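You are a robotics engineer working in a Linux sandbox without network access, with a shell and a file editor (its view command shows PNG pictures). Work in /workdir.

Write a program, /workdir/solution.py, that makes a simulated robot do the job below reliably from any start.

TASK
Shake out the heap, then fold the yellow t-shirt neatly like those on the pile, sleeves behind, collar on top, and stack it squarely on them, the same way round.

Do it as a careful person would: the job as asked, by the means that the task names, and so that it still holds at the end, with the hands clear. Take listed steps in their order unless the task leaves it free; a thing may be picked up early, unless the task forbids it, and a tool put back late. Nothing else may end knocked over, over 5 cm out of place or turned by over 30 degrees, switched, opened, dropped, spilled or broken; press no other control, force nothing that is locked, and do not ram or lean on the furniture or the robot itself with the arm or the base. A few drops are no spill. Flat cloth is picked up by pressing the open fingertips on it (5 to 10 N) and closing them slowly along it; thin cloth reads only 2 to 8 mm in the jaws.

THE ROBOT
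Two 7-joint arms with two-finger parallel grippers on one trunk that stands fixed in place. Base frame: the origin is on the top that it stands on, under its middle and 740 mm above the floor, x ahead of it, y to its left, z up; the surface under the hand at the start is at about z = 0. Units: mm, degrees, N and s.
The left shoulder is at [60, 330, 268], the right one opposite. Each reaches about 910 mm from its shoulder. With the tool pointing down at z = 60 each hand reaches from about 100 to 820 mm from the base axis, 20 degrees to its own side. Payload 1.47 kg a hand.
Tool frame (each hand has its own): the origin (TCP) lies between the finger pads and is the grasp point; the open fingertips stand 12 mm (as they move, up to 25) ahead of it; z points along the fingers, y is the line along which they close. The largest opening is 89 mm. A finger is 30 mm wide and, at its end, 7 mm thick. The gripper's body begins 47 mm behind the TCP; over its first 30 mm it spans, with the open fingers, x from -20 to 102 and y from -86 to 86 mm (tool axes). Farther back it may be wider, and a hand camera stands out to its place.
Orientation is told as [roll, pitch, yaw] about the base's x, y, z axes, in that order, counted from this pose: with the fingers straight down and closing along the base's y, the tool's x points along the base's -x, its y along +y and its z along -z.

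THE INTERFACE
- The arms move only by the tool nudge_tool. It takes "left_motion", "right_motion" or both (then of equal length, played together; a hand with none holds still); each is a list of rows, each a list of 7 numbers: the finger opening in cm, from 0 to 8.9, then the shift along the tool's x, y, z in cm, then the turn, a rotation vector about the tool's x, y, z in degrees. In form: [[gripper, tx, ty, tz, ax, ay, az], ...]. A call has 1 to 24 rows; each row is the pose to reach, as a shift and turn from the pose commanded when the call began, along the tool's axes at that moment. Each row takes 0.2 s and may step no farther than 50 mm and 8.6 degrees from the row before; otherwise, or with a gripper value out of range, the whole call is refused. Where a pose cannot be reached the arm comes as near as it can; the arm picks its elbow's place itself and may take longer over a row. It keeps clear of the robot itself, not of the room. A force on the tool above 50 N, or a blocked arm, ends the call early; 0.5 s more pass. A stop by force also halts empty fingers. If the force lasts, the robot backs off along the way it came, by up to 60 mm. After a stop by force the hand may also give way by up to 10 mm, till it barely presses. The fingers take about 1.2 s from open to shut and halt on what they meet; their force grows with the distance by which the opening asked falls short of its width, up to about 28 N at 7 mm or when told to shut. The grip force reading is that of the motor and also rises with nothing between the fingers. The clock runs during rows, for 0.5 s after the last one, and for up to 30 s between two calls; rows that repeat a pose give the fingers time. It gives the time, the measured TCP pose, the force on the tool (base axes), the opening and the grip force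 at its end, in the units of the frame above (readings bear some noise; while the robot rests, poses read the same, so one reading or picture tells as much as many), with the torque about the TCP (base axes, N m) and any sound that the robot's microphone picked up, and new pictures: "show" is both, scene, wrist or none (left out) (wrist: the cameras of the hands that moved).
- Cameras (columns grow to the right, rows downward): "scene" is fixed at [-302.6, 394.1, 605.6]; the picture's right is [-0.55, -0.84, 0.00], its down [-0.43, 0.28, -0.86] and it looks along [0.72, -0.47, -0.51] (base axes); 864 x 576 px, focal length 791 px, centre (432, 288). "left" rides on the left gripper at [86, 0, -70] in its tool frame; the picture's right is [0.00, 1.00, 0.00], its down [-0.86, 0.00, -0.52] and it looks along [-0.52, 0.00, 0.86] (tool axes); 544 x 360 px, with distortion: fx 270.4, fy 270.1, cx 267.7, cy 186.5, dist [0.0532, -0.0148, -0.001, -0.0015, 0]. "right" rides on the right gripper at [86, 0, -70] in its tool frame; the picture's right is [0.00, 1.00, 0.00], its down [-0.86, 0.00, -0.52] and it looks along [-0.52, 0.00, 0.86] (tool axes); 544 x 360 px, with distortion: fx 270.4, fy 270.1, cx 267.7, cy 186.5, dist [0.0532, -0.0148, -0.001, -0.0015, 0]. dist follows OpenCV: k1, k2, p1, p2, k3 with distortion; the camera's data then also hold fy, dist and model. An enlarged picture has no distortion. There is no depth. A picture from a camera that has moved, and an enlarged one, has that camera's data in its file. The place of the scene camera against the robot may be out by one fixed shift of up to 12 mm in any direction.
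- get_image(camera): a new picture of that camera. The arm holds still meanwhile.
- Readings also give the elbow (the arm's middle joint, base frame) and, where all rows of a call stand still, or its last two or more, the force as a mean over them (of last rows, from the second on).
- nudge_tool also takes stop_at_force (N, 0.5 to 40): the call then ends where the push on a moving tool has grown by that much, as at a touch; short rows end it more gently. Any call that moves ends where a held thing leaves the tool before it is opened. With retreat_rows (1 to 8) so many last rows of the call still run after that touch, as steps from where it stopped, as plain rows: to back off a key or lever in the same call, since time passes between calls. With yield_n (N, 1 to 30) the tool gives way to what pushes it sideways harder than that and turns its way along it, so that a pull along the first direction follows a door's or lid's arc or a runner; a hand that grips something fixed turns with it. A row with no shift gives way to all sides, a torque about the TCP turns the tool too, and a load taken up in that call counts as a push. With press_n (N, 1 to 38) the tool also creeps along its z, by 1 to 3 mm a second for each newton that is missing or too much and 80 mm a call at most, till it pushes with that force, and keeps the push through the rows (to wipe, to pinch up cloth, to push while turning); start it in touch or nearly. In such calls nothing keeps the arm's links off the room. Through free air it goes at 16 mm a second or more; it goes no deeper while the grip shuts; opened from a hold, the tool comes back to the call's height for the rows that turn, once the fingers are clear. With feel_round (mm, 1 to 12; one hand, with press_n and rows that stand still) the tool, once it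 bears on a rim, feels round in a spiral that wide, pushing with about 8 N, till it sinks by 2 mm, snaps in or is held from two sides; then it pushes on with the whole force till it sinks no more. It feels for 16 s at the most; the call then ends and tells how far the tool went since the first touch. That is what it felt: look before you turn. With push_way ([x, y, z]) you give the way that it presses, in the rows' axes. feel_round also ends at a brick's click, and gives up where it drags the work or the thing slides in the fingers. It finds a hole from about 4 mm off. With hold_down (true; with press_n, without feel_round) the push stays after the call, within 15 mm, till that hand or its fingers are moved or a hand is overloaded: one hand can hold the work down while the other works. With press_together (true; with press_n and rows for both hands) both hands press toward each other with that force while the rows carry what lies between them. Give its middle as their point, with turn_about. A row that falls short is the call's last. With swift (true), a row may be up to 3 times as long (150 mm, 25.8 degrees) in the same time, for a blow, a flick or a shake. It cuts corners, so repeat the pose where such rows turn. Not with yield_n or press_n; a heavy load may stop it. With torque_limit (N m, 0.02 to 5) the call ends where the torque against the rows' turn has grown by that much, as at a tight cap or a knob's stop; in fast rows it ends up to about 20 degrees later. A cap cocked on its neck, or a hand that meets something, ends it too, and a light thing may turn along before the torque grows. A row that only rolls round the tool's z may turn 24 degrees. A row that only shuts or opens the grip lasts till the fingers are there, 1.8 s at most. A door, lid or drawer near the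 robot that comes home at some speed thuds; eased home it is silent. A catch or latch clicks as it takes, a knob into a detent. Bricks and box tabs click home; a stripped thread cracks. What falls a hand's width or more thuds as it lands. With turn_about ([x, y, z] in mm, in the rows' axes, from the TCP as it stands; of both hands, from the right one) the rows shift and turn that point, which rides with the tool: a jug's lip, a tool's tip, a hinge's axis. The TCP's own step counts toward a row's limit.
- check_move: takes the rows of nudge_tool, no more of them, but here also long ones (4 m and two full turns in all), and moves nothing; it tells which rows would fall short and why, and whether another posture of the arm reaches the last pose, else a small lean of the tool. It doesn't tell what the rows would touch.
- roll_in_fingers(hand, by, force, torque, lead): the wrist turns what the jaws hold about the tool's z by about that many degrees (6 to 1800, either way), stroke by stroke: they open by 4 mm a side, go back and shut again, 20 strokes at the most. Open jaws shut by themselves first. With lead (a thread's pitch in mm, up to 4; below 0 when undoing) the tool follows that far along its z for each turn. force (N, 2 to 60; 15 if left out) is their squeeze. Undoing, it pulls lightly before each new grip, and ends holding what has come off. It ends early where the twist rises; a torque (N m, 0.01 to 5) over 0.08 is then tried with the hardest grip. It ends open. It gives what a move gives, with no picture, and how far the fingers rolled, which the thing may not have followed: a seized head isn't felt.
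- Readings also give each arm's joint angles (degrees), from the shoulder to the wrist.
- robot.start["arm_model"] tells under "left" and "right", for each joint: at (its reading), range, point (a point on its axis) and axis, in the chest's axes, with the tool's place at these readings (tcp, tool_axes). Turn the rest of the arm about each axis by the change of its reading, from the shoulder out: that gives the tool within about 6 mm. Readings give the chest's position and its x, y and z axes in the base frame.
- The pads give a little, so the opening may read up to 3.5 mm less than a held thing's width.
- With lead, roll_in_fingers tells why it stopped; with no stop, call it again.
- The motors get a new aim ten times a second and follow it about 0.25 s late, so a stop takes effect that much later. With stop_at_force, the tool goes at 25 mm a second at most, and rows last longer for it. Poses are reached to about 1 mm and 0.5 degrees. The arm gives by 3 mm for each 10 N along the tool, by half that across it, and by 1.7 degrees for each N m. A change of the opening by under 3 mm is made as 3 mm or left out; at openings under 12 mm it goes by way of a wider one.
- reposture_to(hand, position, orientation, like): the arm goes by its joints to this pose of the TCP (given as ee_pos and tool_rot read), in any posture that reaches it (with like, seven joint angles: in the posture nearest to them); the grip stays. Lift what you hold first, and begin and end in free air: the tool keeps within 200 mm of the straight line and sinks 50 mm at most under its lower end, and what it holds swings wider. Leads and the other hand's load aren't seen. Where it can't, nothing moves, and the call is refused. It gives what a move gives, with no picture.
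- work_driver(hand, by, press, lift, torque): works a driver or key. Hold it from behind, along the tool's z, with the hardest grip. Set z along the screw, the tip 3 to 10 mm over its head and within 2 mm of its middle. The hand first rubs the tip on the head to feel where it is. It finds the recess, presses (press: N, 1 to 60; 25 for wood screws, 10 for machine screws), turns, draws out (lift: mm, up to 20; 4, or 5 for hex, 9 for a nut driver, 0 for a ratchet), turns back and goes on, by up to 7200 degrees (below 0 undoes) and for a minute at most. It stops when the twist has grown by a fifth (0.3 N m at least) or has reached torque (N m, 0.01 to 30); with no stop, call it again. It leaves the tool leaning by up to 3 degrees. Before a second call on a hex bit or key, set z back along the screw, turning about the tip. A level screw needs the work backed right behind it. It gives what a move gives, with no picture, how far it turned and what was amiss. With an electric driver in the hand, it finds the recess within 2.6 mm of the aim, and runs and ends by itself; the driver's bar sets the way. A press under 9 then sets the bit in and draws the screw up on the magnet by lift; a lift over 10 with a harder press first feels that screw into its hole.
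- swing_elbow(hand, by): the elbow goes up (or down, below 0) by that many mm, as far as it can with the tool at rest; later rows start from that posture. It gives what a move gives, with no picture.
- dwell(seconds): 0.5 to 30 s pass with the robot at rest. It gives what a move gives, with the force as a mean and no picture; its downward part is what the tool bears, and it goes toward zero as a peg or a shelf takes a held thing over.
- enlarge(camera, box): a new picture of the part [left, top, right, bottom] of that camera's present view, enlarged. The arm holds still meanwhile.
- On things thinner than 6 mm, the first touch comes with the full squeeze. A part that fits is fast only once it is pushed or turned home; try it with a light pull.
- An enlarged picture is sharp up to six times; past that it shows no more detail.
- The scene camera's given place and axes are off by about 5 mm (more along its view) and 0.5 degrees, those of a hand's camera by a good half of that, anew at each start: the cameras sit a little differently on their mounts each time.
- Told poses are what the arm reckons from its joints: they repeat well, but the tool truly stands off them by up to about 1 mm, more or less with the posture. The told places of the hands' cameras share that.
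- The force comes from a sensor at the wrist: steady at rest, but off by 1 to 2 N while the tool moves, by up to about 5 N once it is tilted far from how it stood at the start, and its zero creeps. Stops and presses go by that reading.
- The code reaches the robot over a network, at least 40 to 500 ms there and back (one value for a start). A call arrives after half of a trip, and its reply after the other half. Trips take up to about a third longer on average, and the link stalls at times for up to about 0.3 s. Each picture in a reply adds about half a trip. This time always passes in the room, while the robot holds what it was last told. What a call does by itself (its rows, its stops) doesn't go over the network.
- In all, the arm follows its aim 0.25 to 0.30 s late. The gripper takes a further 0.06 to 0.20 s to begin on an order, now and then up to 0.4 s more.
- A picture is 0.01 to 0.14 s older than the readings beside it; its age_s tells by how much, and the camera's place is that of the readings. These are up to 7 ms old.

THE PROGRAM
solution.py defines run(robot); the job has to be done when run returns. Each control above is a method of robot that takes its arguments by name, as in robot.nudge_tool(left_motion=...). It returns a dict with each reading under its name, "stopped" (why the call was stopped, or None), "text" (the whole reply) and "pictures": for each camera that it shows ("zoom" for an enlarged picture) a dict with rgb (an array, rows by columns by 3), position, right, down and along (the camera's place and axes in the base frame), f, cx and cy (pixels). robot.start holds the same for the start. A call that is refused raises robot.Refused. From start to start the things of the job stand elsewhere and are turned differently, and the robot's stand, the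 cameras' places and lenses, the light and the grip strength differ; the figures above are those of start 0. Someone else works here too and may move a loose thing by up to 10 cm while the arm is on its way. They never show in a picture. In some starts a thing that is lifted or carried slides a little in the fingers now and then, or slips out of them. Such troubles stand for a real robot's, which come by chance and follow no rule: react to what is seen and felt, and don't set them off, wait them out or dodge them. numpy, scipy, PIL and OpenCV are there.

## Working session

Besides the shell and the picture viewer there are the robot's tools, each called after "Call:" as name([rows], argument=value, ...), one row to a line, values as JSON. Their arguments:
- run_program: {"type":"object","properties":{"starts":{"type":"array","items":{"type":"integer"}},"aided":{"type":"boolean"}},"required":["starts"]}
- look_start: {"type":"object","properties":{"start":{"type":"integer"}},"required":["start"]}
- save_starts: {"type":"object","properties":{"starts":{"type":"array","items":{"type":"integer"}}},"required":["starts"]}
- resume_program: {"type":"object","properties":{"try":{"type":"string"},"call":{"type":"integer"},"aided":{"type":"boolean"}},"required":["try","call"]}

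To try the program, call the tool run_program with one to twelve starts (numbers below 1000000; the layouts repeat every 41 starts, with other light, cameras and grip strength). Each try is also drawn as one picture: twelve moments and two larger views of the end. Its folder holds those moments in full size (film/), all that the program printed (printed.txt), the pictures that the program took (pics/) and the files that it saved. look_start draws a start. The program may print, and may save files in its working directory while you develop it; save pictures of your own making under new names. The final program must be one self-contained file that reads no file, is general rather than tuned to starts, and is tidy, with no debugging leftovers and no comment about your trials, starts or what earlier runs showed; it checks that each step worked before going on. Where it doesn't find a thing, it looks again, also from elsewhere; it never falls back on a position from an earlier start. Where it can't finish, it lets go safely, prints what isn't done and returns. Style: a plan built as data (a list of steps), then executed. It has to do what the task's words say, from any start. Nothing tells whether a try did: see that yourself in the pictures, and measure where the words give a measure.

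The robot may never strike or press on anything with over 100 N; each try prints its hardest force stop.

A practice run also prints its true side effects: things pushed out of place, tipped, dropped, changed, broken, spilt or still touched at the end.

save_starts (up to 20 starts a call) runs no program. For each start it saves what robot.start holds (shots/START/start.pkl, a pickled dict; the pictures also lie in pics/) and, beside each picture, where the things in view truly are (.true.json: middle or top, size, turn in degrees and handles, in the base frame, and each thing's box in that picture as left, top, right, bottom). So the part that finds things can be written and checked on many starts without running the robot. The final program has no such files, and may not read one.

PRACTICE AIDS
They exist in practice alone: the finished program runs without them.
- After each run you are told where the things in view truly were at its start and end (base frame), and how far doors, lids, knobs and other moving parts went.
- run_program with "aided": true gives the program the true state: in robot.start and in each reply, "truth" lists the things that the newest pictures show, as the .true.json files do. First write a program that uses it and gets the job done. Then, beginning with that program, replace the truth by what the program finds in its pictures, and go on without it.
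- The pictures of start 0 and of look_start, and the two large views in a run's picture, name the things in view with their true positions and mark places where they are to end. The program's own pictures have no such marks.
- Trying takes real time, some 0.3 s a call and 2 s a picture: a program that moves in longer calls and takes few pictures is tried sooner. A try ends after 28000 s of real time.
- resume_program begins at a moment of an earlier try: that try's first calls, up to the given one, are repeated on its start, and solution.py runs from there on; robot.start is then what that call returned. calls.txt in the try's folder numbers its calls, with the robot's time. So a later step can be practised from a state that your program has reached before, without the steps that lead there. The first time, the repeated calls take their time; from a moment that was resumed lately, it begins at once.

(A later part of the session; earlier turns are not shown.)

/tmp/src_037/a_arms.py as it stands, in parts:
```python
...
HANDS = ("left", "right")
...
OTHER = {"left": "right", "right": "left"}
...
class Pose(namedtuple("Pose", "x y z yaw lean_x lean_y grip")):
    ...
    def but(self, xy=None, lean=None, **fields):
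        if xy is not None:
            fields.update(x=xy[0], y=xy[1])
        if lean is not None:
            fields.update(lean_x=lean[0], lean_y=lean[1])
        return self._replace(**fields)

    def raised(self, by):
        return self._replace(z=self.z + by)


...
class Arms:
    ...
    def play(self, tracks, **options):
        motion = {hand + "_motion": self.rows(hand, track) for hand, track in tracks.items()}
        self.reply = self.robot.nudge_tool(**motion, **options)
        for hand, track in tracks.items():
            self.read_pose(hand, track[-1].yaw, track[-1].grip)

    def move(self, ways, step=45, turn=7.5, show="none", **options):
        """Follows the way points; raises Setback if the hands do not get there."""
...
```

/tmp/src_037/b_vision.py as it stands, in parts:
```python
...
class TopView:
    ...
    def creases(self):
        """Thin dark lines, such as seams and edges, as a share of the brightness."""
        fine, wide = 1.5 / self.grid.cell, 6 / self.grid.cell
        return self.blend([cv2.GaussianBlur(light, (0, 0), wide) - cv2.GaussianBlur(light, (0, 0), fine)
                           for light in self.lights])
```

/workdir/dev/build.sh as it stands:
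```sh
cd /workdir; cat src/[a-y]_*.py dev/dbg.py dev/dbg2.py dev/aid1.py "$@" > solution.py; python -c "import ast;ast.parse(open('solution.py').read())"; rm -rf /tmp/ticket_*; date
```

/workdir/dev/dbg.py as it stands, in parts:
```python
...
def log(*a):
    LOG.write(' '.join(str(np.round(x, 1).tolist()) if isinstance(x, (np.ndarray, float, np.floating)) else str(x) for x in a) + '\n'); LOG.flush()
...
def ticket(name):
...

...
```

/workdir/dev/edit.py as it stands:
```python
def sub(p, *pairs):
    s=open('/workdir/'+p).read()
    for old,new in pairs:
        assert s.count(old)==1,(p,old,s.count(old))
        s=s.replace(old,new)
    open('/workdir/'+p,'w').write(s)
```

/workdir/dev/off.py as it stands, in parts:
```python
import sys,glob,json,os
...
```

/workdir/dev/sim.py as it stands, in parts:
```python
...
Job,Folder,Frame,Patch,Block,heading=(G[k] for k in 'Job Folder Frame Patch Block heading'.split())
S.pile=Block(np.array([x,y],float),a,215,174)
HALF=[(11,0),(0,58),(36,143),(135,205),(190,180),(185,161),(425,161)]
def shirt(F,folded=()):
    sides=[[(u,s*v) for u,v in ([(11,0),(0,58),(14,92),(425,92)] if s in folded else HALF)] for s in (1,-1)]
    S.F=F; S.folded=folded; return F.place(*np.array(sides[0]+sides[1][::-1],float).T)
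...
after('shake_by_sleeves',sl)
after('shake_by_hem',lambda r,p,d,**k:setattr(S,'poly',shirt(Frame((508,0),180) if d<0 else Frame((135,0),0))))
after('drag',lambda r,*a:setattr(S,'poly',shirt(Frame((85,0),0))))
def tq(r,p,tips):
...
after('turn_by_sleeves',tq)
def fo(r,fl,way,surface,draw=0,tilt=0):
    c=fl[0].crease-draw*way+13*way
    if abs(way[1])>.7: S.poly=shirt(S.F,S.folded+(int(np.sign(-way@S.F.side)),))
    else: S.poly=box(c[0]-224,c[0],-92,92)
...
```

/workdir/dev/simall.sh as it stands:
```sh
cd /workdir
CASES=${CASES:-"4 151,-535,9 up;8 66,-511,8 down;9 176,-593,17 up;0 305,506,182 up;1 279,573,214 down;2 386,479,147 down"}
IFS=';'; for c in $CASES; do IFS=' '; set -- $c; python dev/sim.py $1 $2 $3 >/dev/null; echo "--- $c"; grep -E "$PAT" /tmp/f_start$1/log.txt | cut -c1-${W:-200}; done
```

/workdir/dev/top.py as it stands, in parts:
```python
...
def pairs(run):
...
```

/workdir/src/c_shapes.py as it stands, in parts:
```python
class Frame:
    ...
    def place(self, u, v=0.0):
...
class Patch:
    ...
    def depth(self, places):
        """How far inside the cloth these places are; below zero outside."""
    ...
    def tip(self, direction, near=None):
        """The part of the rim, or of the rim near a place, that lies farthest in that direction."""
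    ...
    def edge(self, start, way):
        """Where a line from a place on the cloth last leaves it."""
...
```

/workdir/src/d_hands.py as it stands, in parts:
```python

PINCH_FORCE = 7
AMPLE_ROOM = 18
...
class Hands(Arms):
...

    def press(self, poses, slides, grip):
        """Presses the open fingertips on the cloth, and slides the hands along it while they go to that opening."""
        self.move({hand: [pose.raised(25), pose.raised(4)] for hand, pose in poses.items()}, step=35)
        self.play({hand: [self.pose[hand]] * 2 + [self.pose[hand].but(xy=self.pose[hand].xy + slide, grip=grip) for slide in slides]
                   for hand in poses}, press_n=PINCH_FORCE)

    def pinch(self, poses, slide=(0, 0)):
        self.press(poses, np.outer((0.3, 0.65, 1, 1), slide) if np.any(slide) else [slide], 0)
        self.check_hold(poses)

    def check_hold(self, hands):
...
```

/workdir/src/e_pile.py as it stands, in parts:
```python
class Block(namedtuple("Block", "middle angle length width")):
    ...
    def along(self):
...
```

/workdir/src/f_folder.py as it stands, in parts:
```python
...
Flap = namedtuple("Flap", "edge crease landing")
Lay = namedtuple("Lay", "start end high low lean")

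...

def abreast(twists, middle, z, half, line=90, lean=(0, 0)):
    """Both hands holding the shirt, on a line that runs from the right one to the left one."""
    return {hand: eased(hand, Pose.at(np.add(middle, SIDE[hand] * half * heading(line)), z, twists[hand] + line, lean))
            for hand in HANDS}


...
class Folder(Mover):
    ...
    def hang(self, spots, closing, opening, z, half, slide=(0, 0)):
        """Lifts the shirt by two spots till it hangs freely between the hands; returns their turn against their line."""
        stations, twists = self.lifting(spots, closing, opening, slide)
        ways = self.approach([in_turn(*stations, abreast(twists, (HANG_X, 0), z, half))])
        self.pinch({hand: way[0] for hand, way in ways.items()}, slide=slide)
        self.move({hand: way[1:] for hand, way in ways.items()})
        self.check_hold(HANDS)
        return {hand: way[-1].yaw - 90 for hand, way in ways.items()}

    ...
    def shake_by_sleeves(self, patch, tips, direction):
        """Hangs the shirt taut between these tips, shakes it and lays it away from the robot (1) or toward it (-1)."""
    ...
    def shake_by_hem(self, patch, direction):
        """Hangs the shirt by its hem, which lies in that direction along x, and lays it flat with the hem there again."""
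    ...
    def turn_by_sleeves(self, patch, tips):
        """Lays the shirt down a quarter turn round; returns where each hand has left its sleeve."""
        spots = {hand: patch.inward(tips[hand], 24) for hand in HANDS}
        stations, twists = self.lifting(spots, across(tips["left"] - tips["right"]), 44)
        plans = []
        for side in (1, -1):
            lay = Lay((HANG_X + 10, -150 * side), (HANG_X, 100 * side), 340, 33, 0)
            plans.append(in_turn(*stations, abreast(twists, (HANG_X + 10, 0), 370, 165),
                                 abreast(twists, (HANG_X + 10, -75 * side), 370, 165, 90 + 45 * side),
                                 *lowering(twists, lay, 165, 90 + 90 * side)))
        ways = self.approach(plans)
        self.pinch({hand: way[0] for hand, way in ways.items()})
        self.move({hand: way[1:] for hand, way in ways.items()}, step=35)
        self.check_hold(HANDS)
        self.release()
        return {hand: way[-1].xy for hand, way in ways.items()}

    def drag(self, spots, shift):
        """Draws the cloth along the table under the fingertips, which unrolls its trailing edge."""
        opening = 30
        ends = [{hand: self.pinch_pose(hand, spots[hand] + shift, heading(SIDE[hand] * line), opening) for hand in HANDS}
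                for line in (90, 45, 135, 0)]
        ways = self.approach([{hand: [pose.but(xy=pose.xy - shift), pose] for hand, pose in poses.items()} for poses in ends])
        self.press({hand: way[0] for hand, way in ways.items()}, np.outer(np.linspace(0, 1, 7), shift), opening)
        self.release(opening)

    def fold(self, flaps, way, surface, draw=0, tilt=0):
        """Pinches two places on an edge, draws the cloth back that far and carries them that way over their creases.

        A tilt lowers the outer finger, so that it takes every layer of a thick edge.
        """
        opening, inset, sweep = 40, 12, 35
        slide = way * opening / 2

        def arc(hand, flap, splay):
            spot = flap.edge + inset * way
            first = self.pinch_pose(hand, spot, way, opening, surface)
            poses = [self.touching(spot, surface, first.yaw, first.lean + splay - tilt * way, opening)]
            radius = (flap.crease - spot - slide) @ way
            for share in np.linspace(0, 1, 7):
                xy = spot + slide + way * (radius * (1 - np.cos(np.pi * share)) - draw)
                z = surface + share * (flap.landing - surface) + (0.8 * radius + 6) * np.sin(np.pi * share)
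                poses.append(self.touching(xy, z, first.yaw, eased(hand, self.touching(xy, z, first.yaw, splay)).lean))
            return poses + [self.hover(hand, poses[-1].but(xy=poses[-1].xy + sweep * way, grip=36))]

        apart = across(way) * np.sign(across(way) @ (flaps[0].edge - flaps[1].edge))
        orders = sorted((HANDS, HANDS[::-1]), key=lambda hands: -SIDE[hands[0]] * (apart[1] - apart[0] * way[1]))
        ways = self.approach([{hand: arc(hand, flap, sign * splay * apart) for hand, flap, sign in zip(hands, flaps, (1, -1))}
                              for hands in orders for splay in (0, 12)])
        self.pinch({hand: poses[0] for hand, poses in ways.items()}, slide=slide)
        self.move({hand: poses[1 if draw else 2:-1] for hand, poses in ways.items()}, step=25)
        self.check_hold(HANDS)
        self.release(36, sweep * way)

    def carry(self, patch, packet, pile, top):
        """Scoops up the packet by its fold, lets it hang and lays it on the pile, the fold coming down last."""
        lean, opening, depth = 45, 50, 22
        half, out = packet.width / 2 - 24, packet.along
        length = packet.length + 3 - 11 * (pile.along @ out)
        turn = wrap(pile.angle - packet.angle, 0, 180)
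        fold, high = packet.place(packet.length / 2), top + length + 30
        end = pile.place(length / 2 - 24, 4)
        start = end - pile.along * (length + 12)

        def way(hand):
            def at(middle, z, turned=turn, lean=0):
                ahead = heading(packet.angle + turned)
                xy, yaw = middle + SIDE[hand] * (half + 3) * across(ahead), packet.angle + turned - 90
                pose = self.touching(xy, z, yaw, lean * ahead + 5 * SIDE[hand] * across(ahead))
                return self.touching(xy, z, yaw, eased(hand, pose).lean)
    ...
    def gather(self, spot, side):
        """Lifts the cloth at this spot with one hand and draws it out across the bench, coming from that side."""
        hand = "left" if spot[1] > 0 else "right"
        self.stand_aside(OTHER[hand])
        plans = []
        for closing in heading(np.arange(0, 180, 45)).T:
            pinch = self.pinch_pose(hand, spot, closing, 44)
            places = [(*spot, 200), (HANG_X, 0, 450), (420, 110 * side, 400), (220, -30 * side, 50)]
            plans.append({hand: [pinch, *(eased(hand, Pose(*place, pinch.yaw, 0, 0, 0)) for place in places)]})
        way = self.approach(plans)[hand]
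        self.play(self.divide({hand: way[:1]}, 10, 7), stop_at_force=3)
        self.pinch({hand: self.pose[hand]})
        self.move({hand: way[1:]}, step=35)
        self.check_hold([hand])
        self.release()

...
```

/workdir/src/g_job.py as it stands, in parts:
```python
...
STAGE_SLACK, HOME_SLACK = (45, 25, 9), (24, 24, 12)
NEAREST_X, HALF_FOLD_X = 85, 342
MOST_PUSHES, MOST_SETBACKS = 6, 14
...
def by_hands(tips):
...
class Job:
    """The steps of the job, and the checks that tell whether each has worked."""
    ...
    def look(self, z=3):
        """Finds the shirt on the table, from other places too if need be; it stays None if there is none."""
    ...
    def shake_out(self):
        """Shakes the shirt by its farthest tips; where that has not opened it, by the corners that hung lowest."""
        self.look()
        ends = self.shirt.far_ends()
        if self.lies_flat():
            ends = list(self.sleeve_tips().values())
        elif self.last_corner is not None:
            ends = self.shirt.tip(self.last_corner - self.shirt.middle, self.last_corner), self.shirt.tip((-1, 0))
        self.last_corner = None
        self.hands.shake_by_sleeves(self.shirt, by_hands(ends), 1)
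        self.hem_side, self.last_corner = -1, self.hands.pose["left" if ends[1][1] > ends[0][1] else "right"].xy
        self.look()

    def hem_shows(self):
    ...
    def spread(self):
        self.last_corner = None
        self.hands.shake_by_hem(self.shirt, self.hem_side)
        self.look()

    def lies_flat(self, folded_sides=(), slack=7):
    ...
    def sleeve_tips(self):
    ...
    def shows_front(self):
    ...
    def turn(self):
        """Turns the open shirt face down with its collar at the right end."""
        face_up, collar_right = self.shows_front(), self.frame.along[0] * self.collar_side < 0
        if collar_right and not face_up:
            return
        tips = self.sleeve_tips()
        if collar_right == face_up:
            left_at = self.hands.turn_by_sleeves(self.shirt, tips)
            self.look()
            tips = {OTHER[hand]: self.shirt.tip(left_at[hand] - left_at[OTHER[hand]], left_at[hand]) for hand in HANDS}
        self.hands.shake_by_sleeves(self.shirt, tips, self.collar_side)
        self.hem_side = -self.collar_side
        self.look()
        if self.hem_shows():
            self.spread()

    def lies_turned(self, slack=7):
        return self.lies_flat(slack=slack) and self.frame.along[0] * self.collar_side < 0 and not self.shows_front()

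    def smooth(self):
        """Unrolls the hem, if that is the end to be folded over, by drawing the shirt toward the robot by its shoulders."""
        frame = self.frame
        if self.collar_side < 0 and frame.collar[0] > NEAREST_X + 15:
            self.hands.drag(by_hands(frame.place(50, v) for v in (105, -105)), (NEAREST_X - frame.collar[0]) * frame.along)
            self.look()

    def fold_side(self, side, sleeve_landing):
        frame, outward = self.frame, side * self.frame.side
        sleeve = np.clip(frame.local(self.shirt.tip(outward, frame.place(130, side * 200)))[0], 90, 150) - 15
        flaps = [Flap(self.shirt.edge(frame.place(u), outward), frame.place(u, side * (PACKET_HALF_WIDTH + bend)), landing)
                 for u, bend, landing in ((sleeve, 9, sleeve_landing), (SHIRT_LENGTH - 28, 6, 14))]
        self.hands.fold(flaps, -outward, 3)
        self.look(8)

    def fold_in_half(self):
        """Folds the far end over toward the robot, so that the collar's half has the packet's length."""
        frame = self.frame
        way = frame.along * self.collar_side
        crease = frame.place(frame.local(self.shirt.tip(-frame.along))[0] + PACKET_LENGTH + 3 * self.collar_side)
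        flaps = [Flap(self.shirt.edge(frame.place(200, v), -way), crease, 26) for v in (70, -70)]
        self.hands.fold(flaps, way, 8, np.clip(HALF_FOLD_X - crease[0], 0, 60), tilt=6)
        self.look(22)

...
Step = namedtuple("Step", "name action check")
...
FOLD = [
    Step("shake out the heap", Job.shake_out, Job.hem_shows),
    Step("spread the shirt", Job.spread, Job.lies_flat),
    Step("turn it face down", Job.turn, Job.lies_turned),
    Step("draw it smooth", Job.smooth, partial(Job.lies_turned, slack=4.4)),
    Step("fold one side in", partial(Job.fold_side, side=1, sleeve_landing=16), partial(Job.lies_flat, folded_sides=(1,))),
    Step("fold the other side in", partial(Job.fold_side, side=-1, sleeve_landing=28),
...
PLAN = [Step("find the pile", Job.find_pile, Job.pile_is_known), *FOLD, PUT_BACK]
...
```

```bash
cd /workdir && PYTHONPATH=dev python - <<'EOF'
from edit import sub
sub('src/d_hands.py',('''    def press(self, poses, slides, grip):
        """Presses the open fingertips on the cloth, and slides the hands along it while they go to that opening."""
        self.move({hand: [pose.raised(25), pose.raised(4)] for hand, pose in poses.items()}, step=35)
        self.play({hand: [self.pose[hand]] * 2 + [self.pose[hand].but(xy=self.pose[hand].xy + slide, grip=grip) for slide in slides]
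                   for hand in poses}, press_n=PINCH_FORCE)

    def pinch(self, poses, slide=(0, 0)):
        self.press(poses, np.outer((0.3, 0.65, 1, 1), slide) if np.any(slide) else [slide], 0)
        self.check_hold(poses)
''','''    def press(self, poses, strokes):
        """Presses the open fingertips on the cloth and keeps them pressed through these (shift, opening) pairs."""
        self.move({hand: [pose.raised(25), pose.raised(4)] for hand, pose in poses.items()}, step=35)
        self.play({hand: [pose, pose, *(pose.but(xy=pose.xy + shift, grip=grip) for shift, grip in strokes)]
                   for hand, pose in self.pose.items() if hand in poses}, press_n=PINCH_FORCE)

    def pinch(self, poses, opening, slide=(0, 0)):
        """Closes the fingers slowly along the cloth; a slide of half the opening keeps one finger in its place."""
        grips = [*range(opening - 4, 11, -4), 0, 0]
        self.press(poses, [(np.multiply(slide, 1 - grip / opening), grip) for grip in grips])
        self.check_hold(poses)
'''),('PINCH_FORCE = 7','PINCH_FORCE = 8'))
sub('src/f_folder.py',
('for hand, way in ways.items()}, slide=slide)','for hand, way in ways.items()}, opening, slide)'),
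('''        self.pinch({hand: way[0] for hand, way in ways.items()})
''','''        self.pinch({hand: way[0] for hand, way in ways.items()}, 44)
'''),
('np.outer(np.linspace(0, 1, 7), shift), opening)','[(share * shift, opening) for share in np.linspace(0, 1, 7)])'),
('''    def fold(self, flaps, way, surface, draw=0, tilt=0):
        """Pinches two places on an edge, draws the cloth back that far and carries them that way over their creases.

        A tilt lowers the outer finger, so that it takes every layer of a thick edge.
        """
        opening, inset, sweep = 40, 12, 35
''','''    def fold(self, flaps, way, bite, draw=0):
        """Pinches two places on an edge, draws the cloth back that far and carries them that way over their creases."""
        opening, inset, surface = bite
        sweep = 35
'''),
('first.lean + splay - tilt * way','first.lean + splay'),
('for hand, poses in ways.items()}, slide=slide)','for hand, poses in ways.items()}, opening, slide)'),
('self.pinch({hand: self.pose[hand]})','self.pinch({hand: self.pose[hand]}, 44)'),
('''Lay = namedtuple''','''Bite = namedtuple("Bite", "opening inset surface")
Lay = namedtuple'''),
('''

def abreast''','''SIDE_BITE, END_BITE = Bite(40, 12, 3), Bite(60, 20, 6)


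def abreast'''),
('''        length = packet.length + 3 - 11 * (pile.along @ out)
''','''        length = max(packet.length - 2 - 6 * (pile.along @ out), 215)
'''),
('pile.place(length / 2 - 24, 4)','pile.place(length / 2 - 22 + 3 * (pile.along @ out), 4)'),
)
sub('src/g_job.py',('NEAREST_X, HALF_FOLD_X = 85, 342','NEAREST_X, HALF_FOLD_X = 90, 312'),
('''        self.hands.shake_by_hem(self.shirt, self.hem_side)
        self.look()
''','''        """Hangs the shirt by its hem and lays it flat; a far hem is then unrolled by drawing the shirt near."""
        self.hands.shake_by_hem(self.shirt, self.hem_side)
        self.look()
        near = self.shirt.tip((-1, 0))[0]
        spots = [(near + 55, self.shirt.middle[1] + side * 105) for side in (1, -1)]
        if self.hem_side > 0 and near > NEAREST_X + 15 and self.shirt.depth(spots).min() > 5:
            self.hands.drag(by_hands(np.array(spots)), np.array([NEAREST_X - near, 0]))
            self.look()
'''),
('''        self.last_corner = None
        """Hangs the shirt by its hem and lays it flat; a far hem is then unrolled by drawing the shirt near."""
''','''        """Hangs the shirt by its hem and lays it flat; a far hem is then unrolled by drawing the shirt near."""
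        self.last_corner = None
'''),
('''    def lies_turned(self, slack=7):
        return self.lies_flat(slack=slack) and self.frame.along[0] * self.collar_side < 0 and not self.shows_front()

    def smooth(self):
        """Unrolls the hem, if that is the end to be folded over, by drawing the shirt toward the robot by its shoulders."""
        frame = self.frame
        if self.collar_side < 0 and frame.collar[0] > NEAREST_X + 15:
            self.hands.drag(by_hands(frame.place(50, v) for v in (105, -105)), (NEAREST_X - frame.collar[0]) * frame.along)
            self.look()
''','''    def lies_turned(self):
        return self.lies_flat(slack=4.6) and self.frame.along[0] * self.collar_side < 0 and not self.shows_front()
'''),
('''    Step("draw it smooth", Job.smooth, partial(Job.lies_turned, slack=4.4)),
''',''),
('self.hands.fold(flaps, -outward, 3)','self.hands.fold(flaps, -outward, SIDE_BITE)'),
('self.hands.fold(flaps, way, 8, np.clip(HALF_FOLD_X - crease[0], 0, 60), tilt=6)','self.hands.fold(flaps, way, END_BITE, np.clip(HALF_FOLD_X - crease[0], 0, 60))'),
('PACKET_LENGTH + 3 * self.collar_side','PACKET_LENGTH + 5 + 3 * self.collar_side'),
)
sub('dev/sim.py',('def fo(r,fl,way,surface,draw=0,tilt=0)','def fo(r,fl,way,bite,draw=0)'),('Frame((85,0),0)','Frame((95,0),0)'),('Frame((508,0),180)','Frame((500,0),180)'),("HALF=[(11,0),","HALF=[(2,0),"),("[(11,0),(0,58),(14,92)","[(2,0),(0,58),(14,92)"))
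EOF
PAT='why|PRINT|FAILED|room |Error|END|LEFT' bash dev/simall.sh; for s in 0 4; do grep -A8 "== fold it in half" /tmp/f_start$s/log.txt | cut -c1-250; done
cat > dev/v1.py <<'EOF'

_half = Job.fold_in_half
def half(j):
    global END_BITE
    if not hasattr(j, 'var'): j.var = ticket('A' if j.collar_side < 0 else 'B') % 2
    END_BITE = [Bite(60, 20, 6), Bite(40, 42, 6)][j.var]; log('VARIANT', END_BITE); _half(j)
for P in (PLAN, FOLD):
    k = [s.name for s in P].index('fold it in half'); P[k] = globals().setdefault('HS', P[k]._replace(action=half))
EOF
```

```text
--- 4 151,-535,9 up
END
--- 8 66,-511,8 down
    room -13 [(0, 'right', 'rear', -13, [4, 0], [-81, -531, 20, -352, 0, 0, 72], [-118, -13, -10, 174, -7, 19, 52])]
    swing room -13 [-101.0, -24.0, 0.0, 111.0, 7.0, 120.0, -165.0] [-117.0, -26.0, -0.0, 152.0, -9.0, 71.0, 59.0]
END
--- 9 176,-593,17 up
END
--- 0 305,506,182 up
END
--- 1 279,573,214 down
END
--- 2 386,479,147 down
END
===== fold it in half
    rooms [-33, 30] 0.1s
#95 [2s t=170.8] nudge {'swift': True}  | l [408, 149, 323] [1, -9, 175] F[0.0, 0.0, 0.0] w60.0 e73 j56,-11,-28,111,-1,87,25 | r [408, -149, 323] [-1, -9, -175] F[0.0, 0.0, 0.0] w60.0 e73 j55,-11,-27,111,-1,87,25
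#96 [2s t=173.9] nudge {'swift': True}  | l [500, 70, 112] [0, 0, -90] F[0.0, 0.0, 0.0] w60.0 e161 j48,17,-18,117,7,47,116 | r [500, -70, 112] [0, 0, 90] F[0.0, 0.0, 0.0] w60.0 e161 j47,17,-18,117,7,47,116
#97 [2s t=175.2] nudge   | l [500, 70, 31] [0, 0, -90] F[0.0, 0.0, 0.0] w60.0 e191 j46,26,-16,119,12,36,112 | r [500, -70, 31] [0, 0, 90] F[0.0, 0.0, 0.0] w60.0 e192 j46,26,-15,119,11,36,113
#98 [2s t=179.1] nudge {'press_n': 8}  | l [470, 70, 31] [0, 0, -90] F[0.0, 0.0, 0.0] w4 e176 j49,22,-16,125,11,34,115 | r [470, -70, 31] [0, 0, 90] F[0.0, 0.0, 0.0] w4 e176 j48,22,-16,125,11,34,115
#99 [2s t=183.8] nudge   | l [174, 70, 50] [0, 0, -90] F[0.0, 0.0, 0.0] w4 e53 j67,-14,0,166,0,27,157 | r [174, -70, 50] [0, 0, 90] F[0.0, 0.0, 0.0] w4 e52 j66,-14,0,166,0,27,156
#100 [2s t=184.7] nudge   | l [174, 70, 50] [0, 0, -90] F[0.0, 0.0, 0.0] w36.0 e53 j67,-14,0,166,0,27,157 | r [174, -70, 50] [0, 0, 90] F[0.0, 0.0, 0.0] w36.0 e52 j66,-14,0,166,0,27,156
#101 [2s t=187.0] nudge   | l [139, 70, 135] [0, 0, -90] F[0.0, 0.0, 0.0] w36.0 e18 j71,-33,3,163,2,50,162 | r [139, -70, 135] [0, 0, 90] F[0.0, 0.0, 0.0] w36.0 e17 j70,-33,3,163,2,50,161
===== fold it in half
    rooms [-33, 29] 0.1s
#99 [6s t=182.3] nudge {'swift': True}  | l [408, 149, 323] [1, -9, 175] F[0.0, 0.0, 0.0] w60.0 e73 j56,-11,-28,111,-1,87,25 | r [408, -149, 323] [-1, -9, -175] F[0.0, 0.0, 0.0] w60.0 e70 j49,-11,-22,111,0,87,24
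#100 [6s t=185.4] nudge {'swift': True}  | l [475, 70, 112] [0, 0, -90] F[0.0, 0.0, 0.0] w60.0 e148 j49,13,-18,122,5,46,118 | r [476, -70, 112] [0, 0, 90] F[0.0, 0.0, 0.0] w60.0 e152 j43,13,-12,122,4,46,119
#101 [6s t=186.7] nudge   | l [475, 70, 31] [0, 0, -90] F[0.0, 0.0, 0.0] w60.0 e179 j47,23,-15,124,11,34,115 | r [476, -70, 31] [0, 0, 90] F[0.0, 0.0, 0.0] w60.0 e185 j42,23,-10,124,7,34,117
#102 [6s t=190.6] nudge {'press_n': 8}  | l [445, 70, 31] [0, 0, -90] F[0.0, 0.0, 0.0] w4 e164 j50,19,-15,130,10,32,117 | r [446, -70, 31] [0, 0, 90] F[0.0, 0.0, 0.0] w4 e170 j44,19,-10,130,6,32,119
#103 [6s t=193.9] nudge   | l [334, 70, 183] [0, 0, -90] F[0.0, 0.0, 0.0] w4 e56 j56,-15,-12,140,-4,55,137 | r [334, -70, 184] [0, 0, 90] F[0.0, 0.0, 0.0] w4 e50 j50,-15,-6,140,-2,55,135
#104 [6s t=197.2] nudge   | l [134, 70, 50] [0, 0, -90] F[0.0, 0.0, 0.0] w4 e42 j69,-17,7,169,4,28,161 | r [133, -70, 50] [0, 0, 90] F[0.0, 0.0, 0.0] w4 e33 j63,-17,13,169,8,28,159
#105 [6s t=198.1] nudge   | l [134, 70, 50] [0, 0, -90] F[0.0, 0.0, 0.0] w36.0 e42 j69,-17,7,169,4,28,161 | r [133, -70, 50] [0, 0, 90] F[0.0, 0.0, 0.0] w36.0 e33 j63,-17,13,169,8,28,159
```

```bash
cd /workdir && PYTHONPATH=dev python - <<'EOF'
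from edit import sub
sub('src/g_job.py',('''        """Turns the open shirt face down with its collar at the right end."""
        face_up, collar_right = self.shows_front(), self.frame.along[0] * self.collar_side < 0
        if collar_right and not face_up:
            return
        tips = self.sleeve_tips()
        if collar_right == face_up:
            left_at = self.hands.turn_by_sleeves(self.shirt, tips)
            self.look()
            tips = {OTHER[hand]: self.shirt.tip(left_at[hand] - left_at[OTHER[hand]], left_at[hand]) for hand in HANDS}
        self.hands.shake_by_sleeves(self.shirt, tips, self.collar_side)
        self.hem_side = -self.collar_side
        self.look()
        if self.hem_shows():
            self.spread()
''','''        """Lays the open shirt smooth and face down, with its collar at the right end."""
        if self.lies_turned():
            return
        face_up, collar_right = self.shows_front(), self.frame.along[0] * self.collar_side < 0
        tips = self.sleeve_tips()
        if collar_right == face_up:
            left_at = self.hands.turn_by_sleeves(self.shirt, tips)
            self.look()
            tips = {OTHER[hand]: self.shirt.tip(left_at[hand] - left_at[OTHER[hand]], left_at[hand]) for hand in HANDS}
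        if face_up or not collar_right:
            self.hands.shake_by_sleeves(self.shirt, tips, self.collar_side)
            self.look()
        self.hem_side = -self.collar_side
        if self.hem_shows():
            self.spread()
'''))
EOF
PAT='why|PRINT|FAILED|Error|END|LEFT' bash dev/simall.sh | tr '\n' ' '; bash dev/build.sh dev/v1.py
```

```text
--- 4 151,-535,9 up END --- 8 66,-511,8 down END --- 9 176,-593,17 up END --- 0 305,506,182 up END --- 1 279,573,214 down END --- 2 386,479,147 down END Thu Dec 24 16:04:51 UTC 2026
```

Call:
run_program(starts=[0,2,5,6,19,22,8,9,11,16,18,27], aided=true)

```text
start 0: the program ran to its end; ended at 365 s after 141 calls; force stops 0; side effects: none; picture: runs/041_start0/film.png
truly, at the start (base frame, mm): yellow t-shirt middle [227.0, 42.0, 32.0], its own corners (two of the hem, then the upper outer ends) [[223.0, 121.0, 1.0], [232.0, 49.0, 1.0], [129.0, -7.0, 1.0], [304.0, 97.0, 1.0]], the middle of its top edge [205.0, -42.0, 5.0], 20% lying open; folded yellow t-shirt middle [305.0, 506.0, 31.0], turned -88.0 degrees; folded yellow t-shirt middle [315.0, 511.0, 10.0], turned -91.0 degrees
truly, at the end (base frame, mm): yellow t-shirt middle [290.0, 509.0, 57.0], its own corners (two of the hem, then the upper outer ends) [[368.0, 570.0, 45.0], [371.0, 482.0, 48.0], [309.0, 463.0, 62.0], [273.0, 537.0, 49.0]], the middle of its top edge [405.0, 530.0, 43.0], 28% lying open; folded yellow t-shirt middle [307.0, 505.0, 31.0], turned -85.0 degrees

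start 2: the program ran to its end; ended at 399 s after 168 calls; force stops 0; side effects: none; picture: runs/041_start2/film.png
truly, at the start (base frame, mm): yellow t-shirt middle [209.0, 48.0, 32.0], its own corners (two of the hem, then the upper outer ends) [[213.0, -31.0, 1.0], [204.0, 41.0, 1.0], [307.0, 98.0, 1.0], [132.0, -7.0, 1.0]], the middle of its top edge [231.0, 132.0, 5.0], 21% lying open; folded yellow t-shirt middle [351.0, 521.0, 31.0], turned -123.0 degrees; folded yellow t-shirt middle [359.0, 523.0, 10.0], turned -126.0 degrees
truly, at the end (base frame, mm): yellow t-shirt middle [311.0, 544.0, 56.0], its own corners (two of the hem, then the upper outer ends) [[414.0, 534.0, 46.0], [356.0, 455.0, 49.0], [316.0, 518.0, 64.0], [323.0, 564.0, 55.0]], the middle of its top edge [397.0, 483.0, 43.0], 26% lying open; folded yellow t-shirt middle [341.0, 522.0, 31.0], turned -122.0 degrees

start 5: the program ran to its end; ended at 374 s after 167 calls; force stops 0; side effects: none; picture: runs/041_start5/film.png
truly, at the start (base frame, mm): yellow t-shirt middle [209.0, 48.0, 32.0], its own corners (two of the hem, then the upper outer ends) [[213.0, -31.0, 1.0], [204.0, 41.0, 1.0], [307.0, 97.0, 1.0], [132.0, -7.0, 1.0]], the middle of its top edge [231.0, 132.0, 5.0], 21% lying open
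truly, at the end (base frame, mm): yellow t-shirt middle [330.0, 546.0, 56.0], its own corners (two of the hem, then the upper outer ends) [[378.0, 640.0, 45.0], [420.0, 558.0, 45.0], [367.0, 519.0, 57.0], [333.0, 584.0, 59.0]], the middle of its top edge [443.0, 589.0, 43.0], 28% lying open

start 6: the program ran to its end; ended at 360 s after 141 calls; force stops 0; side effects: none; picture: runs/041_start6/film.png
truly, at the start (base frame, mm): yellow t-shirt middle [227.0, 42.0, 32.0], its own corners (two of the hem, then the upper outer ends) [[223.0, 121.0, 1.0], [232.0, 49.0, 1.0], [129.0, -7.0, 1.0], [304.0, 97.0, 1.0]], the middle of its top edge [205.0, -42.0, 5.0], 20% lying open; folded yellow t-shirt middle [288.0, 511.0, 31.0], turned -63.0 degrees; folded yellow t-shirt middle [295.0, 516.0, 10.0], turned -66.0 degrees
truly, at the end (base frame, mm): yellow t-shirt middle [266.0, 495.0, 57.0], its own corners (two of the hem, then the upper outer ends) [[316.0, 574.0, 45.0], [359.0, 501.0, 49.0], [282.0, 469.0, 59.0], [241.0, 507.0, 56.0]], the middle of its top edge [364.0, 567.0, 43.0], 28% lying open; folded yellow t-shirt middle [283.0, 504.0, 31.0], turned -60.0 degrees

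start 19: the program ran to its end; ended at 321 s after 141 calls; force stops 0; side effects: none; picture: runs/041_start19/film.png
truly, at the start (base frame, mm): yellow t-shirt middle [227.0, 42.0, 32.0], its own corners (two of the hem, then the upper outer ends) [[223.0, 121.0, 1.0], [232.0, 49.0, 1.0], [129.0, -7.0, 1.0], [304.0, 97.0, 1.0]], the middle of its top edge [205.0, -42.0, 5.0], 20% lying open; folded yellow t-shirt middle [361.0, 521.0, 31.0], turned -86.0 degrees; folded yellow t-shirt middle [373.0, 528.0, 10.0], turned -89.0 degrees
truly, at the end (base frame, mm): yellow t-shirt middle [339.0, 521.0, 56.0], its own corners (two of the hem, then the upper outer ends) [[436.0, 578.0, 43.0], [425.0, 481.0, 48.0], [347.0, 529.0, 49.0], [324.0, 539.0, 61.0]], the middle of its top edge [451.0, 533.0, 43.0], 28% lying open; folded yellow t-shirt middle [362.0, 521.0, 31.0], turned -84.0 degrees

start 22: the program ran to its end; ended at 347 s after 150 calls; force stops 0; side effects: none; picture: runs/041_start22/film.png
truly, at the start (base frame, mm): yellow t-shirt middle [227.0, 42.0, 32.0], its own corners (two of the hem, then the upper outer ends) [[223.0, 121.0, 1.0], [232.0, 49.0, 1.0], [129.0, -7.0, 1.0], [304.0, 97.0, 1.0]], the middle of its top edge [205.0, -42.0, 5.0], 20% lying open; folded yellow t-shirt middle [348.0, 547.0, 31.0], turned -114.0 degrees
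truly, at the end (base frame, mm): yellow t-shirt middle [343.0, 555.0, 57.0], its own corners (two of the hem, then the upper outer ends) [[441.0, 571.0, 46.0], [409.0, 491.0, 49.0], [317.0, 522.0, 51.0], [391.0, 578.0, 62.0]], the middle of its top edge [444.0, 502.0, 43.0], 26% lying open; folded yellow t-shirt middle [365.0, 541.0, 31.0], turned -112.0 degrees; folded yellow t-shirt middle [364.0, 542.0, 10.0], turned -112.0 degrees

start 8: the program ran to its end; ended at 354 s after 153 calls; force stops 0; side effects: none; picture: runs/041_start8/film.png
truly, at the start (base frame, mm): yellow t-shirt middle [241.0, 2.0, 32.0], its own corners (two of the hem, then the upper outer ends) [[237.0, 81.0, 1.0], [246.0, 9.0, 1.0], [143.0, -47.0, 1.0], [318.0, 57.0, 1.0]], the middle of its top edge [219.0, -82.0, 5.0], 21% lying open
truly, at the end (base frame, mm): yellow t-shirt middle [88.0, -511.0, 55.0], its own corners (two of the hem, then the upper outer ends) [[-8.0, -560.0, 50.0], [-1.0, -495.0, 56.0], [74.0, -455.0, 61.0], [77.0, -558.0, 52.0]], the middle of its top edge [-16.0, -521.0, 44.0], 26% lying open; folded yellow t-shirt middle [68.0, -518.0, 31.0], turned 99.0 degrees; folded yellow t-shirt middle [62.0, -523.0, 10.0], turned 97.0 degrees

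start 9: the program ran to its end; ended at 1023 s after 436 calls; force stops 0; side effects: none; picture: runs/041_start9/film.png
truly, at the start (base frame, mm): yellow t-shirt middle [241.0, 2.0, 32.0], its own corners (two of the hem, then the upper outer ends) [[237.0, 81.0, 1.0], [246.0, 9.0, 1.0], [143.0, -47.0, 1.0], [318.0, 57.0, 1.0]], the middle of its top edge [219.0, -82.0, 5.0], 21% lying open
truly, at the end (base frame, mm): yellow t-shirt middle [179.0, 0.0, 15.0], its own corners (two of the hem, then the upper outer ends) [[110.0, -24.0, 15.0], [103.0, 22.0, 10.0], [138.0, 48.0, 8.0], [130.0, -9.0, 5.0]], the middle of its top edge [167.0, 2.0, 32.0], 22% lying open; folded yellow t-shirt middle [109.0, -582.0, 31.0], turned 75.0 degrees; folded yellow t-shirt middle [106.0, -575.0, 10.0], turned 75.0 degrees
fold it in half: it has not come out right
stack the shirt: the packet has come undone
stack the shirt: the packet has come undone
shake out the heap: stopped in row 7 (right hand): the arm was blocked (upper arm on something outside); the commanded pose is now the measured one
spread the shirt: it has not come out right
spread the shirt: it has not come out right
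spread the shirt: it has not come out right
shake out the heap: out of reach
spread the shirt: it has not come out right
spread the shirt: it has not come out right
shake out the heap: it has not come out right
shake out the heap: it has not come out right
fold it in half: it has not come out right
stack the shirt: the packet has come undone
Not done: stack the shirt

start 11: the program ran to its end; ended at 359 s after 152 calls; force stops 0; side effects: none; picture: runs/041_start11/film.png
truly, at the start (base frame, mm): yellow t-shirt middle [241.0, -48.0, 32.0], its own corners (two of the hem, then the upper outer ends) [[237.0, 31.0, 1.0], [246.0, -41.0, 1.0], [143.0, -97.0, 1.0], [318.0, 7.0, 1.0]], the middle of its top edge [219.0, -132.0, 5.0], 21% lying open
truly, at the end (base frame, mm): yellow t-shirt middle [144.0, -534.0, 56.0], its own corners (two of the hem, then the upper outer ends) [[60.0, -523.0, 59.0], [93.0, -468.0, 55.0], [154.0, -487.0, 58.0], [115.0, -517.0, 60.0]], the middle of its top edge [50.0, -482.0, 43.0], 28% lying open; folded yellow t-shirt middle [134.0, -535.0, 31.0], turned 63.0 degrees; folded yellow t-shirt middle [133.0, -535.0, 10.0], turned 62.0 degrees

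start 16: the program ran to its end; ended at 413 s after 155 calls; force stops 0; side effects: none; picture: runs/041_start16/film.png
truly, at the start (base frame, mm): yellow t-shirt middle [241.0, 2.0, 32.0], its own corners (two of the hem, then the upper outer ends) [[237.0, 81.0, 1.0], [246.0, 9.0, 1.0], [143.0, -47.0, 1.0], [318.0, 57.0, 1.0]], the middle of its top edge [219.0, -82.0, 5.0], 21% lying open
truly, at the end (base frame, mm): yellow t-shirt middle [93.0, -538.0, 54.0], its own corners (two of the hem, then the upper outer ends) [[8.0, -571.0, 57.0], [22.0, -474.0, 51.0], [84.0, -503.0, 57.0], [57.0, -566.0, 58.0]], the middle of its top edge [-15.0, -502.0, 43.0], 30% lying open; folded yellow t-shirt middle [79.0, -535.0, 31.0], turned 72.0 degrees; folded yellow t-shirt middle [77.0, -533.0, 10.0], turned 71.0 degrees

start 18: the program ran to its end; ended at 291 s after 118 calls; force stops 0; side effects: none; picture: runs/041_start18/film.png
truly, at the start (base frame, mm): yellow t-shirt middle [223.0, 8.0, 32.0], its own corners (two of the hem, then the upper outer ends) [[227.0, -71.0, 1.0], [218.0, 1.0, 1.0], [321.0, 57.0, 1.0], [146.0, -47.0, 1.0]], the middle of its top edge [245.0, 92.0, 5.0], 20% lying open
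truly, at the end (base frame, mm): yellow t-shirt middle [93.0, -520.0, 56.0], its own corners (two of the hem, then the upper outer ends) [[4.0, -536.0, 60.0], [16.0, -470.0, 61.0], [71.0, -486.0, 53.0], [42.0, -562.0, 52.0]], the middle of its top edge [-10.0, -508.0, 43.0], 27% lying open; folded yellow t-shirt middle [79.0, -518.0, 31.0], turned 82.0 degrees; folded yellow t-shirt middle [75.0, -510.0, 10.0], turned 80.0 degrees

start 27: the program ran to its end; ended at 422 s after 155 calls; force stops 0; side effects: none; picture: runs/041_start27/film.png
truly, at the start (base frame, mm): yellow t-shirt middle [241.0, 2.0, 32.0], its own corners (two of the hem, then the upper outer ends) [[237.0, 81.0, 1.0], [246.0, 9.0, 1.0], [143.0, -47.0, 1.0], [318.0, 57.0, 1.0]], the middle of its top edge [219.0, -82.0, 5.0], 21% lying open
truly, at the end (base frame, mm): yellow t-shirt middle [136.0, -574.0, 54.0], its own corners (two of the hem, then the upper outer ends) [[74.0, -647.0, 61.0], [22.0, -562.0, 49.0], [106.0, -543.0, 57.0], [81.0, -571.0, 62.0]], the middle of its top edge [33.0, -617.0, 43.0], 29% lying open; folded yellow t-shirt middle [125.0, -584.0, 31.0], turned 113.0 degrees; folded yellow t-shirt middle [121.0, -584.0, 10.0], turned 110.0 degrees
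```

```bash
cd /workdir; grep VARIANT runs/041_*/log.txt | cut -c10-; R="runs/041_start0 runs/041_start2 runs/041_start5 runs/041_start6 runs/041_start19 runs/041_start22 runs/041_start8 runs/041_start11 runs/041_start16 runs/041_start18 runs/041_start27"; python dev/skew.py $R; cp pics/a.jpg pics/b.jpg; python dev/ends.py $R | grep -v push;  grep STACK runs/041_*/log.txt | cut -c10-; python dev/rgbview.py 6 1.1 " -1,None" $R
```

```text
start0/log.txt:VARIANT Bite(opening=60, inset=20, surface=6)
start11/log.txt:VARIANT Bite(opening=40, inset=42, surface=6)
start16/log.txt:VARIANT Bite(opening=40, inset=42, surface=6)
start18/log.txt:VARIANT Bite(opening=60, inset=20, surface=6)
start19/log.txt:VARIANT Bite(opening=60, inset=20, surface=6)
start2/log.txt:VARIANT Bite(opening=40, inset=42, surface=6)
start22/log.txt:VARIANT Bite(opening=40, inset=42, surface=6)
start27/log.txt:VARIANT Bite(opening=60, inset=20, surface=6)
start5/log.txt:VARIANT Bite(opening=40, inset=42, surface=6)
start6/log.txt:VARIANT Bite(opening=60, inset=20, surface=6)
start8/log.txt:VARIANT Bite(opening=60, inset=20, surface=6)
start9/log.txt:VARIANT Bite(opening=40, inset=42, surface=6)
start9/log.txt:VARIANT Bite(opening=40, inset=42, surface=6)
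041_start0   fit  -0.2 neck [104.  -3.] -> [108.  -2.] w ['5.2', '4.8'] | block  -1.1 sides  -2.0  -0.3 fold   2.4 axis   0.4 len 211 | pile: fold  -1.0 axis  -3.7  u  -98.. 108
041_start2   fit   1.0 neck [105. -19.] -> [108. -19.] w ['7.7', '7.3'] | block   1.4 sides   1.8   1.0 fold   1.0 axis   4.5 len 200 | pile: fold  -2.5 axis   0.7  u  -72.. 116
041_start5   fit   1.6 neck [108. -20.] -> [112. -20.] w ['7.2', '8.4'] | block   0.2 sides  -0.4   0.4 fold   0.7 axis   4.4 len 201 | pile: fold   0.8 axis   5.0  u -103.. 101
041_start6   fit   3.6 neck [104. -23.] -> [108. -23.] w ['7.6', '6.3'] | block   2.2 sides   1.0   3.3 fold   6.4 axis   2.5 len 209 | pile: fold  -2.3 axis  -5.8  u  -99.. 109
041_start19  fit  -0.2 neck [107.   0.] -> [110.   0.] w ['6.0', '5.2'] | block  -0.9 sides   0.2  -2.5 fold   0.7 axis  -0.9 len 217 | pile: fold   4.0 axis  -0.0  u  -88.. 110
041_start22  fit   0.5 neck [105. -13.] -> [110. -11.] w ['5.5', '5.5'] | block   0.6 sides   1.0   0.4 fold   0.6 axis   2.6 len 204 | pile: fold  -0.7 axis   1.5  u  -89.. 106
041_start8   fit   1.1 neck [502.  13.] -> [133.   9.] w ['6.1', '4.8'] | block   0.8 sides   0.7   1.0 fold   3.6 axis  -2.2 len 210 | pile: fold   0.3 axis  -2.2  u  -81.. 114
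041_start11  fit  -0.9 neck [501.  -2.] -> [154.   7.] w ['4.8', '5.6'] | block  -2.8 sides   0.3  -5.8 fold   1.3 axis  -3.2 len 194 | pile: fold  -0.0 axis  -1.6  u  -91.. 106
041_start16  fit  -1.6 neck [497.  -4.] -> [166.  -2.] w ['3.9', '4.5'] | block  -2.1 sides  -1.8  -2.4 fold  -1.4 axis   1.3 len 192 | pile: fold  -0.7 axis   0.2  u  -99.. 114
041_start18  fit  -3.6 neck [497. -16.] -> [126.   5.] w ['5.2', '4.9'] | block  -1.7 sides  -1.6  -1.8 fold  -3.0 axis  -2.7 len 202 | pile: fold   0.1 axis   1.8  u  -88.. 111
041_start27  fit  -2.2 neck [500.   5.] -> [111.  20.] w ['6.9', '6.3'] | block  -4.3 sides  -4.2  -4.6 fold   0.5 axis  -6.2 len 213 | pile: fold   2.0 axis  -0.1  u  -92.. 111
041_start0 packet [207.9, 1.9] -1.1 209.8 177.5
   stack collar end [[-79, -98], [-105, 78]] fold end [[109, -85], [106, 89]] neck [-98, -11] z43 top 81.0 low [-10, -3] -4
041_start2 packet [201.0, -2.4] 1.6 201.0 178.9
   stack collar end [[-61, -96], [-66, 84]] fold end [[120, -82], [113, 85]] neck [-72, 4] z43 top 87.0 low [-6, -2] -3
041_start5 packet [206.5, -7.1] 0.3 202.4 175.6
   stack collar end [[-103, -77], [-114, 77]] fold end [[100, -86], [102, 96]] neck [-103, 22] z43 top 81.0 low [-9, -3] -3
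041_start6 packet [206.3, -17.9] 2.2 208.3 171.4
   stack collar end [[-85, -90], [-105, 79]] fold end [[112, -77], [105, 96]] neck [-99, -12] z43 top 79.0 low [-10, -3] -3
041_start19 packet [200.3, -6.7] -1.0 215.1 178.7
   stack collar end [[-79, -93], [-83, 89]] fold end [[104, -89], [116, 84]] neck [-88, -2] z43 top 81.0 low [-10, -2] 358
041_start22 packet [208.7, -4.8] 0.7 201.8 179.8
   stack collar end [[261, 154], [70, 158]] fold end [[270, 328], [77, 336]] neck [275, 242] z2 top 58.0 low [-5, -2] -4
041_start8 packet [191.3, 2.5] 0.7 209.1 171.5
   stack collar end [[-252, 149], [-62, 152]] fold end [[-66, 328], [-254, 328]] neck [-222, 246] z35 top 55.0 low [-6, -3] -1
041_start11 packet [192.6, 5.7] -3.0 194.1 181.0
   stack collar end [[-269, 143], [-82, 148]] fold end [[-289, 311], [-109, 332]] neck [-222, 232] z32 top 59.0 low [-17, 6] -1
041_start16 packet [182.6, 5.8] -2.2 191.8 191.4
   stack collar end [[-97, -85], [-90, 96]] fold end [[113, -90], [115, 99]] neck [-99, 4] z43 top 75.0 low [-6, 5] -2
041_start18 packet [191.1, 1.6] -1.7 202.4 169.4
   stack collar end [[-84, -96], [-86, 102]] fold end [[112, -82], [111, 95]] neck [-88, 0] z43 top 75.0 low [-9, 4] -3
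041_start27 packet [181.9, 4.4] -4.4 213.0 182.7
   stack collar end [[-53, 159], [-246, 163]] fold end [[-67, 335], [-246, 337]] neck [-230, 254] z28 top 55.0 low [-8, 4] -3
start0/log.txt:STACK [351.6, 256.2] -172.2 222.7 176.9 over 11.6
start11/log.txt:STACK [347.6, -245.2] -4.1 224.2 187.3 over 12.6
start16/log.txt:STACK [325.7, -250.7] -3.8 234.4 191.6 over 11.6
start18/log.txt:STACK [325.3, -236.7] -3.6 216.5 179.1 over 13.4
start19/log.txt:STACK [351.0, 248.4] -177.4 224.6 182.4 over 9.9
start2/log.txt:STACK [357.0, 256.9] -174.8 226.8 176.4 over 15.3
start22/log.txt:STACK [360.2, 250.8] -177.1 213.6 172.8 over 4.3
start27/log.txt:STACK [330.6, -246.5] -1.5 218.5 190.4 over 16.7
start5/log.txt:STACK [354.6, 247.3] -176.6 221.8 175.5 over 8.6
start6/log.txt:STACK [350.1, 242.6] -173.1 223.5 174.9 over 7.9
start8/log.txt:STACK [366.7, -230.5] -1.2 222.0 180.8 over 12.5
```

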